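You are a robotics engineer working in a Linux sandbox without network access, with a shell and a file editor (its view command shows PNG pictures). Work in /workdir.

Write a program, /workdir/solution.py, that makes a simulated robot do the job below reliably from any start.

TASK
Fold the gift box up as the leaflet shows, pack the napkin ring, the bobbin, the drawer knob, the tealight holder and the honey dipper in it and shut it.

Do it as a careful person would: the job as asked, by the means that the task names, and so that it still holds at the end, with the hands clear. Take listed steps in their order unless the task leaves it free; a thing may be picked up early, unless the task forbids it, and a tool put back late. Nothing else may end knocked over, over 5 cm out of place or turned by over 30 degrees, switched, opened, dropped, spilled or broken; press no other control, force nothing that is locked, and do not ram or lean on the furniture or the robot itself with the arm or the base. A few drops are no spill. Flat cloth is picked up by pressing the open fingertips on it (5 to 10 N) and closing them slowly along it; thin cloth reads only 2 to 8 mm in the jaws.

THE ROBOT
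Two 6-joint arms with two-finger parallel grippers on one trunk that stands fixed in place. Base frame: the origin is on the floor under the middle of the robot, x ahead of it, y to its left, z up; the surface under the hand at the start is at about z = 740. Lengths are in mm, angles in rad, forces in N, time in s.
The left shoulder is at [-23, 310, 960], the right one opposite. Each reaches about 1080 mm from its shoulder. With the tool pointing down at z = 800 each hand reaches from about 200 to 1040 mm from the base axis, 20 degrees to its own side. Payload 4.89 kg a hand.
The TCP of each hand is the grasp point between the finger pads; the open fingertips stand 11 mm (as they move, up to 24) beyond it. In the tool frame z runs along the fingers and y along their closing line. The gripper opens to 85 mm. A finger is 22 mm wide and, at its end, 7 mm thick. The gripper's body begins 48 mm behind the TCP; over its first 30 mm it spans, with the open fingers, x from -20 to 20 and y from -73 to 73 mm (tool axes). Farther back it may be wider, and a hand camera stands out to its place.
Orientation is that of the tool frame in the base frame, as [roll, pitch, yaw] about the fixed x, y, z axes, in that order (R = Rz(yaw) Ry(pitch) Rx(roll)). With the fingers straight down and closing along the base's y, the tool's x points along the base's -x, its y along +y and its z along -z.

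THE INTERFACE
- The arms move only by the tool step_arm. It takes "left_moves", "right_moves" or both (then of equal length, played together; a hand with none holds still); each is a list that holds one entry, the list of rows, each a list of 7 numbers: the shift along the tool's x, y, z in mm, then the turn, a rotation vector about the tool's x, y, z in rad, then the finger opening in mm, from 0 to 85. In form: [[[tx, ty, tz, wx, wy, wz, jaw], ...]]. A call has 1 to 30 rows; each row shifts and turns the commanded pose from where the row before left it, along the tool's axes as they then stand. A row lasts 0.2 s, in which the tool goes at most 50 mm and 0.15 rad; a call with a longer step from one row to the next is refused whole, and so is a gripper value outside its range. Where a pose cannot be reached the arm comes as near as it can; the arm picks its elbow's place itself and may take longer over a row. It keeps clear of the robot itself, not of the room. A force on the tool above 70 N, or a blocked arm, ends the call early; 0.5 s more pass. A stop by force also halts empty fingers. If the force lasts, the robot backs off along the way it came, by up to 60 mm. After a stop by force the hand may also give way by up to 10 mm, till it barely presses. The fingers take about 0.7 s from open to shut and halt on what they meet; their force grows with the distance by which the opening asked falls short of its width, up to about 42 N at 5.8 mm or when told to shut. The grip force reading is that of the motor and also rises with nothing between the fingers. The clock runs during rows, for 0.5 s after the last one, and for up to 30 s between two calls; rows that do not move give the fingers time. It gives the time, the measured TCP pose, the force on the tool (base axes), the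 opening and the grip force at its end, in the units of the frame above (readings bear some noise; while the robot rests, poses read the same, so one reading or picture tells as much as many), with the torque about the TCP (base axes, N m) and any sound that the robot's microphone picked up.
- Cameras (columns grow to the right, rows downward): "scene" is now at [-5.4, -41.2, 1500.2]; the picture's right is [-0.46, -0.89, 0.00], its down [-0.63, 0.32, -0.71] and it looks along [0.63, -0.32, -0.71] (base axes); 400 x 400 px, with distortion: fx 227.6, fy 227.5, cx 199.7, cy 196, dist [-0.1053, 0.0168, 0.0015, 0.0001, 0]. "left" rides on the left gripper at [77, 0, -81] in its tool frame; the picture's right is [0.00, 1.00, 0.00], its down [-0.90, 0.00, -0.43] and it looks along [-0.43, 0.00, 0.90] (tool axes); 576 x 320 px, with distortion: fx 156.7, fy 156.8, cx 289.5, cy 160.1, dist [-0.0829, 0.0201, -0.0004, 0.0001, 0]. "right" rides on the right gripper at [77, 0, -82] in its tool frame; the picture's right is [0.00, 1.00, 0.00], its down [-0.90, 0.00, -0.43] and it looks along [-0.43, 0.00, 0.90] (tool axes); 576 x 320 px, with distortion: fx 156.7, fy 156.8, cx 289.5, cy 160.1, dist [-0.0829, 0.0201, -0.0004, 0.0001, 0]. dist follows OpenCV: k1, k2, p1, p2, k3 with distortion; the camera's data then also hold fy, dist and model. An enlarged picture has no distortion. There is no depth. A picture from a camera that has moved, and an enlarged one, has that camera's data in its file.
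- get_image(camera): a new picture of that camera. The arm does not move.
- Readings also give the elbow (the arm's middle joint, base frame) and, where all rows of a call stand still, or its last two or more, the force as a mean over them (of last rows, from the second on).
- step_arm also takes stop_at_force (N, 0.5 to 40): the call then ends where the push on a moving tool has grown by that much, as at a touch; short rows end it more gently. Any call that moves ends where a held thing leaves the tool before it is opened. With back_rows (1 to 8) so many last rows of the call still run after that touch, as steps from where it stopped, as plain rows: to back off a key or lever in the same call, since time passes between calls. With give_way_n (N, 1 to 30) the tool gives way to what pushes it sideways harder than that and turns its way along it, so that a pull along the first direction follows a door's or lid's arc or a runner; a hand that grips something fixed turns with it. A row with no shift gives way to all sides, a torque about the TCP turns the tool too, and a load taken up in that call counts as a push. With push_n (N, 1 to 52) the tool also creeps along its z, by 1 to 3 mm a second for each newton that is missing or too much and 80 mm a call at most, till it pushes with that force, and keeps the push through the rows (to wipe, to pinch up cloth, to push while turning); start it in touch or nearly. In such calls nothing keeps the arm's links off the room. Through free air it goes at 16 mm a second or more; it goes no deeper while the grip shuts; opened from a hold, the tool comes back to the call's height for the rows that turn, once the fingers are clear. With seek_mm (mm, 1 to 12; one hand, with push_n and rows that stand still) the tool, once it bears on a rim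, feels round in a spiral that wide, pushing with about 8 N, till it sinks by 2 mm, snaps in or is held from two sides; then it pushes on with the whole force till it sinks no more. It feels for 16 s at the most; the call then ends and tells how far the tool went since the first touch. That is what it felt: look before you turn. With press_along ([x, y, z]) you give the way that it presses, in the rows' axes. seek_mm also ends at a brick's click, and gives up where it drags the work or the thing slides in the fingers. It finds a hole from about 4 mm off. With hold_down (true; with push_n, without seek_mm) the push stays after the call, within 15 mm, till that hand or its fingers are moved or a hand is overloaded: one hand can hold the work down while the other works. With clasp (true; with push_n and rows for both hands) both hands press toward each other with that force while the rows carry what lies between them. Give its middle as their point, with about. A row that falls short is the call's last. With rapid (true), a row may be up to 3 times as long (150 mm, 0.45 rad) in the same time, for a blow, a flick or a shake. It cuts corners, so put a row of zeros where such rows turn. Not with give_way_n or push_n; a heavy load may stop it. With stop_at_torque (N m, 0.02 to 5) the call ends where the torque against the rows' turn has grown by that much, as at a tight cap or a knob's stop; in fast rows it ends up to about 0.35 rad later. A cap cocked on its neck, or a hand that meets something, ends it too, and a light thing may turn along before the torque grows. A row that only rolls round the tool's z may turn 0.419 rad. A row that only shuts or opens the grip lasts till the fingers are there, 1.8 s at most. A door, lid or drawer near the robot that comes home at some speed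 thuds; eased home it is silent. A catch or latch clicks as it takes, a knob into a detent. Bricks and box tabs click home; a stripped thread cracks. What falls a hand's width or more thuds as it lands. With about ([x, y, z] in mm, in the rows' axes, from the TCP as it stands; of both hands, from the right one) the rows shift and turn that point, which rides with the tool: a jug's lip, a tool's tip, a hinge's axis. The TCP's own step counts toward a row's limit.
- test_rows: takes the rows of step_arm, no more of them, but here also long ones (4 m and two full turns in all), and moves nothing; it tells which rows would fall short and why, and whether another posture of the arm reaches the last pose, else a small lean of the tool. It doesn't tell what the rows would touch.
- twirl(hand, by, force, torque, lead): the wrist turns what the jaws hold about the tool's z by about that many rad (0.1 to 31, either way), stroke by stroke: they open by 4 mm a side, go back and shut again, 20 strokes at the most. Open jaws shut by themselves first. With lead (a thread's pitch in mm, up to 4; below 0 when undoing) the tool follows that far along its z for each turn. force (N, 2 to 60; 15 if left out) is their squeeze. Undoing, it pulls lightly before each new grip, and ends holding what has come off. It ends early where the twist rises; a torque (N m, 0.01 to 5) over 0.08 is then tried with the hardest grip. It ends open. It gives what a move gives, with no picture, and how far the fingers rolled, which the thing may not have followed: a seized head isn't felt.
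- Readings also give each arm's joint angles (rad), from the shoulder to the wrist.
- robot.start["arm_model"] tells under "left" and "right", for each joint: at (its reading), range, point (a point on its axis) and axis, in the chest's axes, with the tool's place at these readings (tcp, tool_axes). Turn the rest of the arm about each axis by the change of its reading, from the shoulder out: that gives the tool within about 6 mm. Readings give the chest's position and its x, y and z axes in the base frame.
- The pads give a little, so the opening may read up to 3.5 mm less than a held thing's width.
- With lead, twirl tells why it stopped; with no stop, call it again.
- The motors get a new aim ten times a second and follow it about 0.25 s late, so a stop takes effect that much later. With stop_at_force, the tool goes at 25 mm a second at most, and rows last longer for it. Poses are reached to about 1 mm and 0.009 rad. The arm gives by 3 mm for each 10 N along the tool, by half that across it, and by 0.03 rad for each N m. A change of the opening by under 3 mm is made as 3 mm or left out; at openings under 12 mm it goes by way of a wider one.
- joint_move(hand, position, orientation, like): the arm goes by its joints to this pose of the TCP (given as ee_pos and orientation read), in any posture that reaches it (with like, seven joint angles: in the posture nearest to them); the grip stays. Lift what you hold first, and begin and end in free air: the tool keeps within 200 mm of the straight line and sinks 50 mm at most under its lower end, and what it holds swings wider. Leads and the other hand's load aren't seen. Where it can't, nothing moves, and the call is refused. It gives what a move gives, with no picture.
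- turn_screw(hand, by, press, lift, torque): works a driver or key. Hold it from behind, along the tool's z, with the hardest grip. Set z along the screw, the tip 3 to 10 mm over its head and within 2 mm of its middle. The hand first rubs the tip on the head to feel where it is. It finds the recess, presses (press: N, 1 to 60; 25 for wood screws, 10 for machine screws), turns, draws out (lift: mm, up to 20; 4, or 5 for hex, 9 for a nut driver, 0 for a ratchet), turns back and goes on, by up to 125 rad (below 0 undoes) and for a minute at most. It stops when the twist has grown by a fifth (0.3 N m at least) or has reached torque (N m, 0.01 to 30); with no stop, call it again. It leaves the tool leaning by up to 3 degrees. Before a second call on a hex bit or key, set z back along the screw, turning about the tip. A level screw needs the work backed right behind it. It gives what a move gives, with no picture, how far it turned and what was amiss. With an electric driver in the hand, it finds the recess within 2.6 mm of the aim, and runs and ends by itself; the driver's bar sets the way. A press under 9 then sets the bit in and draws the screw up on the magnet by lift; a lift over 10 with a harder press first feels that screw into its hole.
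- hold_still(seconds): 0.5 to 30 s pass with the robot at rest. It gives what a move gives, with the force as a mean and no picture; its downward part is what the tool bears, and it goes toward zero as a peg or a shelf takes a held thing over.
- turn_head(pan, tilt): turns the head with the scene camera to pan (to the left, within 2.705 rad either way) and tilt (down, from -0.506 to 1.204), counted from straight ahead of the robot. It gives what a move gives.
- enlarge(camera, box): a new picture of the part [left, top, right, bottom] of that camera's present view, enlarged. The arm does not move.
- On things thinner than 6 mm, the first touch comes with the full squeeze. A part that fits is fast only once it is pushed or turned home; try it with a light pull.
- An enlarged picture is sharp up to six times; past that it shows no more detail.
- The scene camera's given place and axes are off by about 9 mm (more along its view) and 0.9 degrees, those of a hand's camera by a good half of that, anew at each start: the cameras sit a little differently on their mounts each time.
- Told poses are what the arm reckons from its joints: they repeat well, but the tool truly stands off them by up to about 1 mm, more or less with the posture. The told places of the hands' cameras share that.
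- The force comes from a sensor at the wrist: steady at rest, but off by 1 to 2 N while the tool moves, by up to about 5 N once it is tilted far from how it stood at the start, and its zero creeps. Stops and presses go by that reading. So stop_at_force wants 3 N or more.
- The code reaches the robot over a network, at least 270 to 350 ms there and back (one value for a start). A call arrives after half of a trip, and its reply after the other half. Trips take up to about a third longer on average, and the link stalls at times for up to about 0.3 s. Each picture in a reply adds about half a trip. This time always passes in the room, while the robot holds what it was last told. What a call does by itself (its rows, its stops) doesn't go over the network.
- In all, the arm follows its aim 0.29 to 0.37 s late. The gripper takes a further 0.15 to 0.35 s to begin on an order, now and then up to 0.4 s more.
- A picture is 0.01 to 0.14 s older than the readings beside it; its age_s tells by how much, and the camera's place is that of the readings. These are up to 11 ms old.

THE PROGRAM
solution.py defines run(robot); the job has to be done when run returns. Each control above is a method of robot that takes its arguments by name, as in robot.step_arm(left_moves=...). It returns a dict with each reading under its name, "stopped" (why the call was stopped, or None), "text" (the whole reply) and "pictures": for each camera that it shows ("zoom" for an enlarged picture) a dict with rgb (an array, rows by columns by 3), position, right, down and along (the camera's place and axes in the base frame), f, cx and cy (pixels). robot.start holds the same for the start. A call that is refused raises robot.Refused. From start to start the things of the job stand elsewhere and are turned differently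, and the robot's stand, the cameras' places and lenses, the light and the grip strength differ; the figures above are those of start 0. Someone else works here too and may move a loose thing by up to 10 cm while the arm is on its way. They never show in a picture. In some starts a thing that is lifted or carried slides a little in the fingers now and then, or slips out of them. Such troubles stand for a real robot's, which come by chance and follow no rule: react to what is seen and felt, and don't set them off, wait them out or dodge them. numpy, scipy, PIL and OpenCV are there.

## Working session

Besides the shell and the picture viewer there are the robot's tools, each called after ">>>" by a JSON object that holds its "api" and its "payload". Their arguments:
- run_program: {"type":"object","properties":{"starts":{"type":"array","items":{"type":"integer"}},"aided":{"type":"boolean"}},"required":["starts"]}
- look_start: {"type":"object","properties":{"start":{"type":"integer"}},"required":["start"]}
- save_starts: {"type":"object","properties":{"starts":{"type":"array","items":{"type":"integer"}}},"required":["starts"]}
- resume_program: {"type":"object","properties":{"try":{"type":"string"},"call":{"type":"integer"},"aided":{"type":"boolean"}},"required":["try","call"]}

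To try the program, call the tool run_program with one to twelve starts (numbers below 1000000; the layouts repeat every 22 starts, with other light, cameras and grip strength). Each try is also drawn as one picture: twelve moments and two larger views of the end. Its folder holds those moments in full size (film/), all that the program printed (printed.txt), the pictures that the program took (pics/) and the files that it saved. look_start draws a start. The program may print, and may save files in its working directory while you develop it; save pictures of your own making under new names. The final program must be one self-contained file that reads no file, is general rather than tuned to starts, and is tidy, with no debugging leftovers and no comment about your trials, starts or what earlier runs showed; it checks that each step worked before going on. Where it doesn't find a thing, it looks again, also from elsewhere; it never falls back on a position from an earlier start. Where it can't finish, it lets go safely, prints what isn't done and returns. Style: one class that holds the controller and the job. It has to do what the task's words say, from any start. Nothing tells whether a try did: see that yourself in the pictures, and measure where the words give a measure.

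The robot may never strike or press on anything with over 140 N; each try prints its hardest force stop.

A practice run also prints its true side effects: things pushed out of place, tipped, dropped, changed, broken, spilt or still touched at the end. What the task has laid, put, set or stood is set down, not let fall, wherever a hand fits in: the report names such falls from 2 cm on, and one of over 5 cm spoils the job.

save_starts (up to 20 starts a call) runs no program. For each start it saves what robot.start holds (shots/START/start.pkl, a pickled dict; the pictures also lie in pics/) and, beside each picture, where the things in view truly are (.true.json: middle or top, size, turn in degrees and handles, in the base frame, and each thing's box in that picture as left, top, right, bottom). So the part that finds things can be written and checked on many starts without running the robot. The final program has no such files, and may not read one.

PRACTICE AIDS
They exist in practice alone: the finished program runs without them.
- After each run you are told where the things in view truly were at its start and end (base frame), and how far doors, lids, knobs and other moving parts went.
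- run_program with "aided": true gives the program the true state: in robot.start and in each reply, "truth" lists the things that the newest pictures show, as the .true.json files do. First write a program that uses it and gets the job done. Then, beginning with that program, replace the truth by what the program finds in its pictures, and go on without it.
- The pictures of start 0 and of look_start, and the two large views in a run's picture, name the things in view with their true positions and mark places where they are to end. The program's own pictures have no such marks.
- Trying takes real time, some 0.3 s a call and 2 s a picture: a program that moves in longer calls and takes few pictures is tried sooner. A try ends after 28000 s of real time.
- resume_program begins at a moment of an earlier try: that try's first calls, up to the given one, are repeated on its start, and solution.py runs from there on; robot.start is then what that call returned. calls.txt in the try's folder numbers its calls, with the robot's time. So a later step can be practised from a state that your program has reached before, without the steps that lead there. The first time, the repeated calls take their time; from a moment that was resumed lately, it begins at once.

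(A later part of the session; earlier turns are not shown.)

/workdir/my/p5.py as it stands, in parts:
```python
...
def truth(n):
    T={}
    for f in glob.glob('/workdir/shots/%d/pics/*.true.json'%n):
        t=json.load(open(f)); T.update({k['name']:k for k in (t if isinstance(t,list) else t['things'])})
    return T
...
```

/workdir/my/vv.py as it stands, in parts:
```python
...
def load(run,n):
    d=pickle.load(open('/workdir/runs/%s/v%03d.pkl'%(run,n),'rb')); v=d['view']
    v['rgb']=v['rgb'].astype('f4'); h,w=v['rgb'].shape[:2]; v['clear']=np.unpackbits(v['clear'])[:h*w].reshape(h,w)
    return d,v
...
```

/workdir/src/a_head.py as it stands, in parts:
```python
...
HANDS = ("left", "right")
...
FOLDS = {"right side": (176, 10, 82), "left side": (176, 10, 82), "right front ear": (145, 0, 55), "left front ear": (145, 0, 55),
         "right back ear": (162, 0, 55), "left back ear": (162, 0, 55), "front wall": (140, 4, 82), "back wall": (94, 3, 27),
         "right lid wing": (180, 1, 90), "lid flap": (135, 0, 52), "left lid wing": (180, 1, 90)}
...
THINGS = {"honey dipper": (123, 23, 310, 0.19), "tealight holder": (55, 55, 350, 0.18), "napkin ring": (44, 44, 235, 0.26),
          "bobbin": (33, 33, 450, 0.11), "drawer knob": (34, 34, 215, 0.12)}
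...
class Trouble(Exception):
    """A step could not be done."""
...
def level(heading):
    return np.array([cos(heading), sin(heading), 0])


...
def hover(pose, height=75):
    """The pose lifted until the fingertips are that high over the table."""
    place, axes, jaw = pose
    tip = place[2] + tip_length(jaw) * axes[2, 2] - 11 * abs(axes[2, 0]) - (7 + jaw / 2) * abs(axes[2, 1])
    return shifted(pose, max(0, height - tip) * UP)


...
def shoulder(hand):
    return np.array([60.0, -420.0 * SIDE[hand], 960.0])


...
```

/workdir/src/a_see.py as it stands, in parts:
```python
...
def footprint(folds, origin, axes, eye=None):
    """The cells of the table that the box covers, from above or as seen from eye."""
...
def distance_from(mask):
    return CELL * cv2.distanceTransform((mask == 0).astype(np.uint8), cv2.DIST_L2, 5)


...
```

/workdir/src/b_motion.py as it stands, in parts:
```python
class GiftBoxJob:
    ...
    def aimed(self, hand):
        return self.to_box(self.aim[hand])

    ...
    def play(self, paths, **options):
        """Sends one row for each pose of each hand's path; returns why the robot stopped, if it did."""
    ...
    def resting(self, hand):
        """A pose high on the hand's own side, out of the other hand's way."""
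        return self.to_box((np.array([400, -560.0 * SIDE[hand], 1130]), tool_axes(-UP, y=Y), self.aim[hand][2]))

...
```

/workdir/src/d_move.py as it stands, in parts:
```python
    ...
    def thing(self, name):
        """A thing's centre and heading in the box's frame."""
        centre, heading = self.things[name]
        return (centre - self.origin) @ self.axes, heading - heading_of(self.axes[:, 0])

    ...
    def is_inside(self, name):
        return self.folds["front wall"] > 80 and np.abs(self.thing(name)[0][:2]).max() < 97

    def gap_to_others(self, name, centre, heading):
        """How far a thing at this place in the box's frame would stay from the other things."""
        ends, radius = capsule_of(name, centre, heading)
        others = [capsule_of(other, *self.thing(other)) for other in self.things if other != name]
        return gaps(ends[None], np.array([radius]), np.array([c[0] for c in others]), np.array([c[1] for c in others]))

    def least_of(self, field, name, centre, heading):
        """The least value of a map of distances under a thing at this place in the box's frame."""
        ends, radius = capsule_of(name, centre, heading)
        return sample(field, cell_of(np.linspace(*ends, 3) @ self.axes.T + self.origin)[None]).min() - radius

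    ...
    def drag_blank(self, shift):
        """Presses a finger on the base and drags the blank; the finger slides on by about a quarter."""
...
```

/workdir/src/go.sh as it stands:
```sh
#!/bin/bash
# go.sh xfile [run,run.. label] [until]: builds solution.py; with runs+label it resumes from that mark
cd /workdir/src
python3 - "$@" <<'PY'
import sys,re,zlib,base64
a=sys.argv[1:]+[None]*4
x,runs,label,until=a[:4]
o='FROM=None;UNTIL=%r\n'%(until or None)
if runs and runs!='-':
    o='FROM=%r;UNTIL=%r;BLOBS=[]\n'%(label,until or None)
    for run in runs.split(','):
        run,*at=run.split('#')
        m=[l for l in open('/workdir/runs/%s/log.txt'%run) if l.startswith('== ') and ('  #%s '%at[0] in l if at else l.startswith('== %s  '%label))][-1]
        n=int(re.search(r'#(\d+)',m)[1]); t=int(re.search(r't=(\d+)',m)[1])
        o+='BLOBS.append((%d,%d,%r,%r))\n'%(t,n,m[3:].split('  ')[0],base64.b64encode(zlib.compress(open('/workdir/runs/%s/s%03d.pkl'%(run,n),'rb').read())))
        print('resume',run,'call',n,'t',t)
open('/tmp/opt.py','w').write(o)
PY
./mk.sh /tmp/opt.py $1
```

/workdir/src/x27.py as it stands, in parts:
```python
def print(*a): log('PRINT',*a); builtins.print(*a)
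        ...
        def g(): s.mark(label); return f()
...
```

View /workdir/my/a.png

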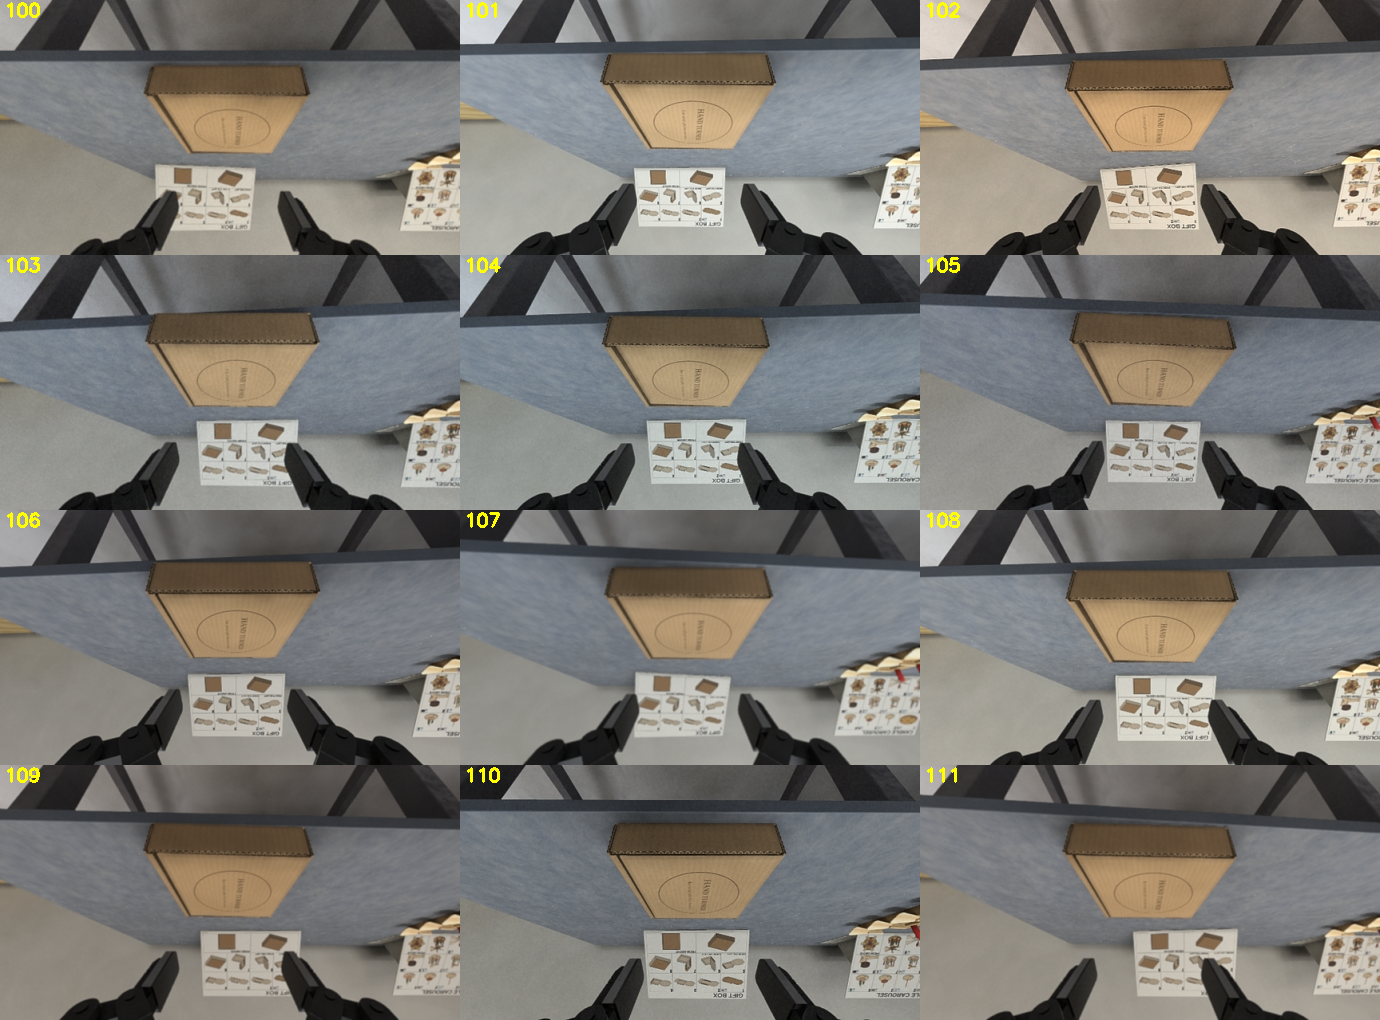

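View /workdir/my/b.png

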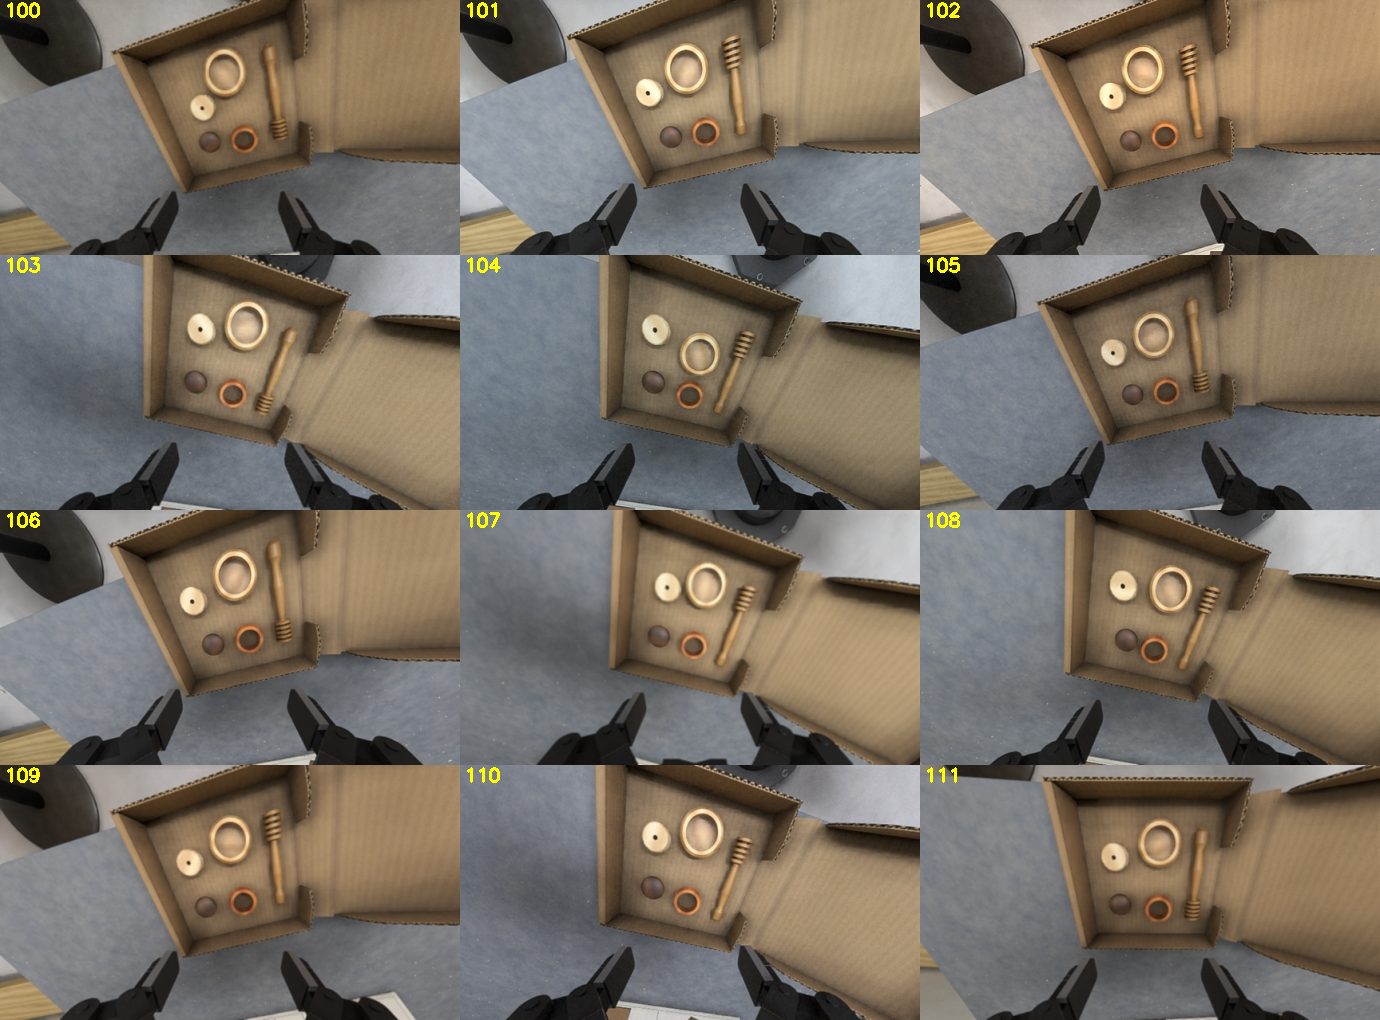

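```bash
cd /workdir/my; cat > jumps.py <<'EOF'
import sys,glob,pickle,re,numpy as np
N=['honey dipper','tealight holder','napkin ring','bobbin','drawer knob','gift box']
for d in sorted(sum((glob.glob('/workdir/runs/%s*'%p) for p in sys.argv[1:]),[])):
    L=open(d+'/log.txt').read()
    act=[int(x) for x in re.findall(r'^(?:lifted|down|moves).*?#(\d+)',L,re.M)]
    last={}
    for f in sorted(glob.glob(d+'/v*.pkl')):
        n=int(f[-7:-4]); T=pickle.load(open(f,'rb'))['truth']
        for k in N:
            if k in T:
                c=np.array(T[k]['centre'][:2])
                if k in last and np.linalg.norm(c-last[k][1])>12 and not any(last[k][0]-(12 if k=='gift box' else 0)<=a<=n for a in act): print(d[-12:],k,last[k][0],n,last[k][1],c)
                if k not in last or np.linalg.norm(c-last[k][1])>0.05 or k=='gift box': last[k]=(n,c)
EOF
python3 jumps.py 079 086 087 | head -50
```

```text
(no output)
```

```bash
cd /workdir/my; cat > jumps.py <<'EOF'
import sys,glob,pickle,re,numpy as np
N=['honey dipper','tealight holder','napkin ring','bobbin','drawer knob','gift box']
for d in sorted(sum((glob.glob('/workdir/runs/%s*'%p) for p in sys.argv[1:]),[])):
    L=open(d+'/log.txt').read()
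    sets=[(m[1],int(m[2])) for m in re.finditer(r'^set ([a-z ]+) \[.*?#(\d+)',L,re.M)]
    moves=[int(x) for x in re.findall(r'^moves \[\(.*?#(\d+)',L,re.M)]
    last={}
    for f in sorted(glob.glob(d+'/v*.pkl')):
        n=int(f[-7:-4]); T=pickle.load(open(f,'rb'))['truth']
        for k in N:
            if k in T:
                c=np.array(T[k]['centre'][:2])
                if k in last and np.linalg.norm(c-last[k][1])>10:
                    if not any(a==k and n-3<=b<=n+3 for a,b in sets) and not (k=='gift box' and moves and n<moves[-1]+60): print(d[-12:],k,last[k][0],n,last[k][1],c)
                last[k]=(n,c)
EOF
python3 jumps.py 079 086 087 | head -60
```

```text
/079_start24 drawer knob 260 269 [887. 256.] [794. 285.]
/079_start24 gift box 260 269 [602. 271.] [383. 326.]
/079_start24 honey dipper 308 317 [360. 388.] [463. 216.]
/079_start24 tealight holder 308 317 [337. 324.] [576. 244.]
/079_start24 napkin ring 308 317 [421. 349.] [455. 256.]
/079_start24 bobbin 308 317 [812.  80.] [464. 301.]
/079_start24 gift box 308 317 [382. 326.] [485. 244.]
/086_start45 tealight holder 345 351 [653. 304.] [646. 296.]
/086_start51 napkin ring 270 277 [1092.  231.] [1131.  218.]
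```

```bash
cd /workdir; cat > my/seq.py <<'EOF'
import sys,glob,cv2,numpy as np
ims=[]
for a in sys.argv[1:]:
    d,r=a.split(':'); z=sorted(glob.glob('/workdir/runs/%s/pics/*zoom*.png'%d)); i,j=map(int,r.split(','))
    for f in z[i:j or None]:
        im=cv2.resize(cv2.imread(f),(460,255),interpolation=cv2.INTER_AREA); cv2.putText(im,d[-3:]+' '+f.split('/')[-1][:3],(4,16),0,.6,(0,255,255),2); ims.append(im)
ims+=[ims[0]*0]*(-len(ims)%3)
cv2.imwrite('/workdir/my/a.png',np.vstack([np.hstack(ims[i:i+3]) for i in range(0,len(ims),3)]))
EOF
python3 my/seq.py 088_start104:-17,-5
```

```text
(no output)
```

View /workdir/my/a.png

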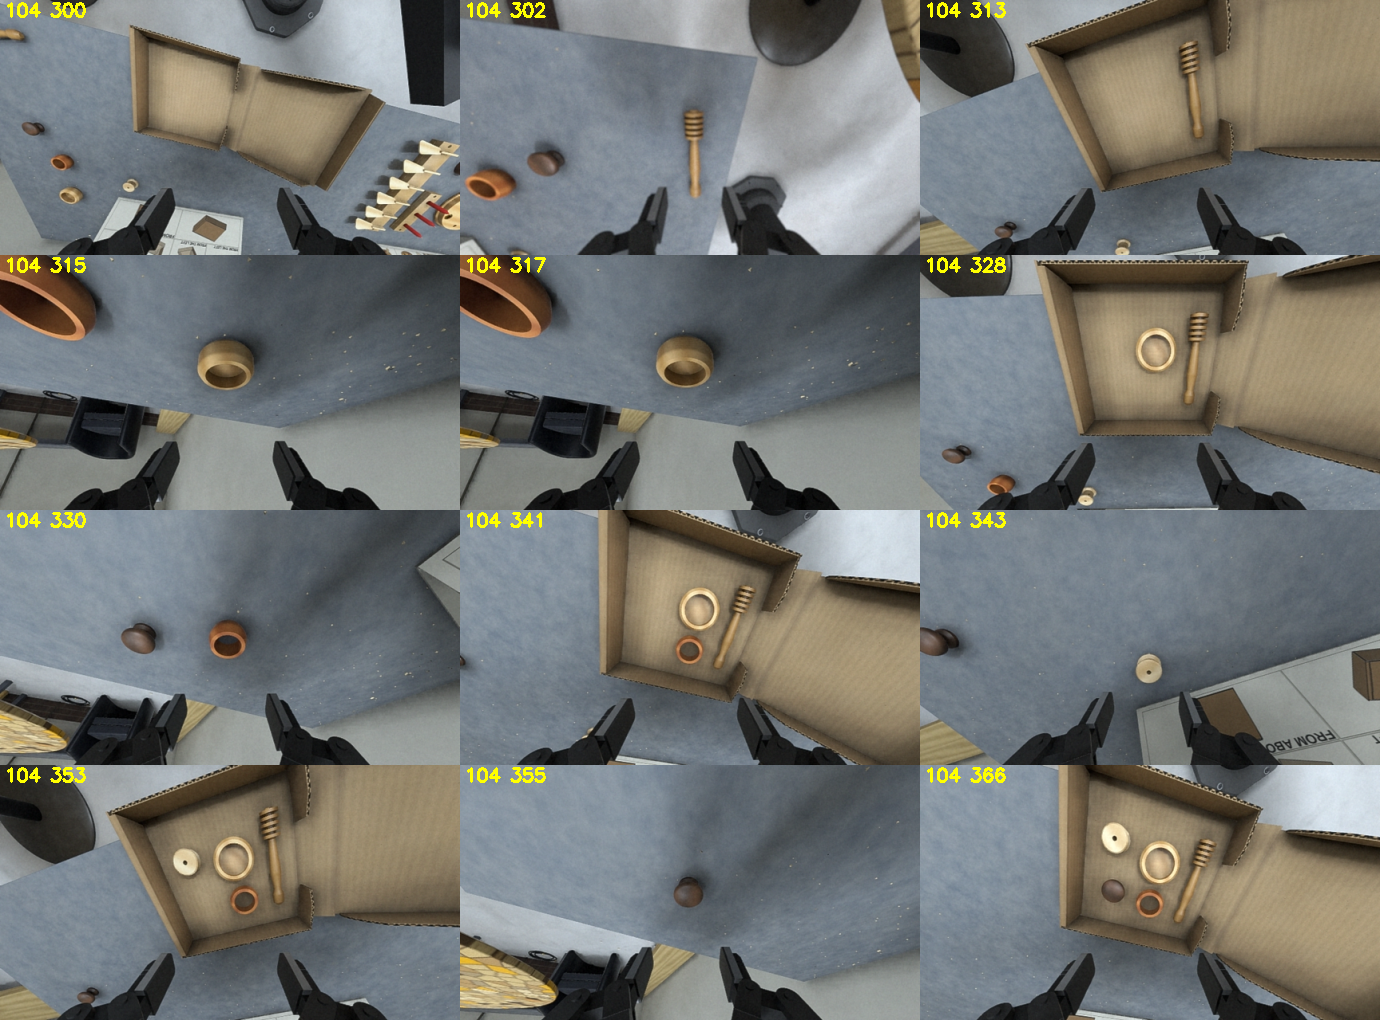

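```bash
cd /workdir/src; cat > x28.py <<'EOF'
_Dev=Dev
class Dev(_Dev):
    """Staged faults."""
    def __init__(s,robot):
        super().__init__(robot)
        s.rng=np.random.default_rng(int(abs(sum(robot.start['left_ee_pos'])*1000+sum(robot.start['pictures']['scene']['position'])*77777))+SEED if 'pictures' in robot.start else SEED)
        labels=list(FOLDS)+['shut']+list(THINGS)[1:3]
        s.shove={l:bool(s.rng.random()<BLIND) for l in s.rng.choice(labels,NBOX,replace=False)}
        s.lost=set(s.rng.choice(list(THINGS),NLOST,replace=False)); s.drop={n:float(s.rng.choice(WHERE)) for n in s.rng.choice(list(THINGS),NDROP,replace=False)}
        s.dropping=None; s.staging=False
        log('PRINT faults',s.shove,s.lost,s.drop)
    def mark(s,label):
        super().mark(label)
        if label in s.shove:
            blind=s.shove.pop(label); old=(s.origin,s.axes); things=dict(s.things)
            for _ in range(200):
                sh=level(s.rng.uniform(0,360))*s.rng.uniform(40,100)
                fp=np.max([footprint(s.folds,s.origin+k*sh,s.axes) for k in (0.3,0.6,1)],0); ap=distance_from(fp)
                if (s.origin+sh)@s.edge[0]-s.edge[1]>65 and (fp*(s.clutter<5)).sum()<10 and all(s.least_of(ap,n,*s.thing(n))>8 for n in s.things if not s.is_inside(n)): break
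            else: return
            try: s.drag_blank(sh)
            except Trouble as e: log('PRINT stage failed',e); return
            s.travel({h:s.resting(h) for h in HANDS})
            s.origin,s.axes=old; s.things=things; s.trusting=blind
            log('PRINT SHOVED',sh@s.axes,'blind' if blind else '')
    def carry(s,name,places):
        if name in s.lost and not s.is_inside(name):
            s.lost.discard(name); c,h=s.things[name]
            for _ in range(50):
                sh=level(s.rng.uniform(0,360))*s.rng.uniform(20,100); s.things[name]=(c+sh,h+s.rng.uniform(-30,30))
                if s.gap_to_others(name,*s.thing(name))>15 and min(np.linalg.norm(c+sh-shoulder(h_)) for h_ in HANDS)<1040 and s.least_of(distance_from(footprint(s.folds,s.origin,s.axes)),name,*s.thing(name))>15: break
            log('PRINT LOST',name,sh)
        s.dropping=name if name in s.drop else None
        return super().carry(name,places)
    def travel(s,goals):
        if s.loads and s.dropping:
            k=s.drop.pop(s.dropping); name=s.dropping; s.dropping=None; (h,g),=goals.items(); a=s.aimed(h)
            tw=Rotation.from_matrix(a[1].T@g[1]).as_rotvec()
            mid=hover((a[0]+k*(g[0]-a[0]),a[1]@Rotation.from_rotvec(k*tw).as_matrix(),0),85)
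            try:
                if k: super().travel({h:mid})
            except Trouble: pass
            j=s.reading[h+'_opening']; p=s.aimed(h)
            s.play({h:[(*p[:2],min(85,j+10))]*4}); s.play({h:[(*p[:2],0)]*3})
            log('PRINT DROPPED',name,k,p[0])
            raise Trouble('a move was stopped: staged')
        return super().travel(goals)
    def find_things(s,names,views=()):
        super().find_things(names,views)
        if len(names)==1: log('PRINT found',names[0],s.thing(names[0])[0],(s.things[names[0]][0]-s.truth[names[0]]['centre']),'tilt',s.truth[names[0]].get('tilt'))
SEED,NBOX,BLIND,NLOST,NDROP,WHERE=1,2,0.0,2,2,(0,0.35,0.6,0.8,1)
EOF
cat x27.py; ./go.sh x28.py
```

```text
def print(*a): log('PRINT',*a); builtins.print(*a)
def run(robot):
    extra='left_ee_pos' not in robot.start
    if extra: robot.start=robot.hold_still(seconds=0.5)
    s=Dev(robot)
    global FROM
    if FROM: _,n,FROM,blob=min(BLOBS,key=lambda b:abs(b[0]-robot.start['time_s'])); s.restore(blob); s.ncall=n+extra
    if FROM and s.settled is None: s.settled=s.corners()
    def marked(label,f):
        def g(): s.mark(label); return f()
        return g
    all_=[(d.replace('fold the ','').replace('pack the ','').replace(' the lid','').replace('find the blank and the things','survey'),f,p) for d,f,p in s.steps()]
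    L=[a[0] for a in all_]; alias={'front':'front wall'}
    part=[(l,marked(l,f),p) for l,f,p in all_[L.index(alias.get(FROM,FROM)) if FROM else 0:L.index(alias.get(UNTIL,UNTIL))+1 if UNTIL else None]]
    s.steps=lambda: list(part)
    try:
        s.run(); s.mark('end'); s.call('get_image',camera='scene'); s.shown={}; s.S('final')
    except BaseException: log(traceback.format_exc())
```

```bash
cd /workdir/src; ./go.sh "x28.py x27.py"; tail -25 ../solution.py | head -8
```

```text
            log('PRINT DROPPED',name,k,p[0])
            raise Trouble('a move was stopped: staged')
        return super().travel(goals)
    def find_things(s,names,views=()):
        super().find_things(names,views)
        if len(names)==1: log('PRINT found',names[0],s.thing(names[0])[0],(s.things[names[0]][0]-s.truth[names[0]]['centre']),'tilt',s.truth[names[0]].get('tilt'))
SEED,NBOX,BLIND,NLOST,NDROP,WHERE=1,2,0.0,2,2,(0,0.35,0.6,0.8,1)
def print(*a): log('PRINT',*a); builtins.print(*a)
```

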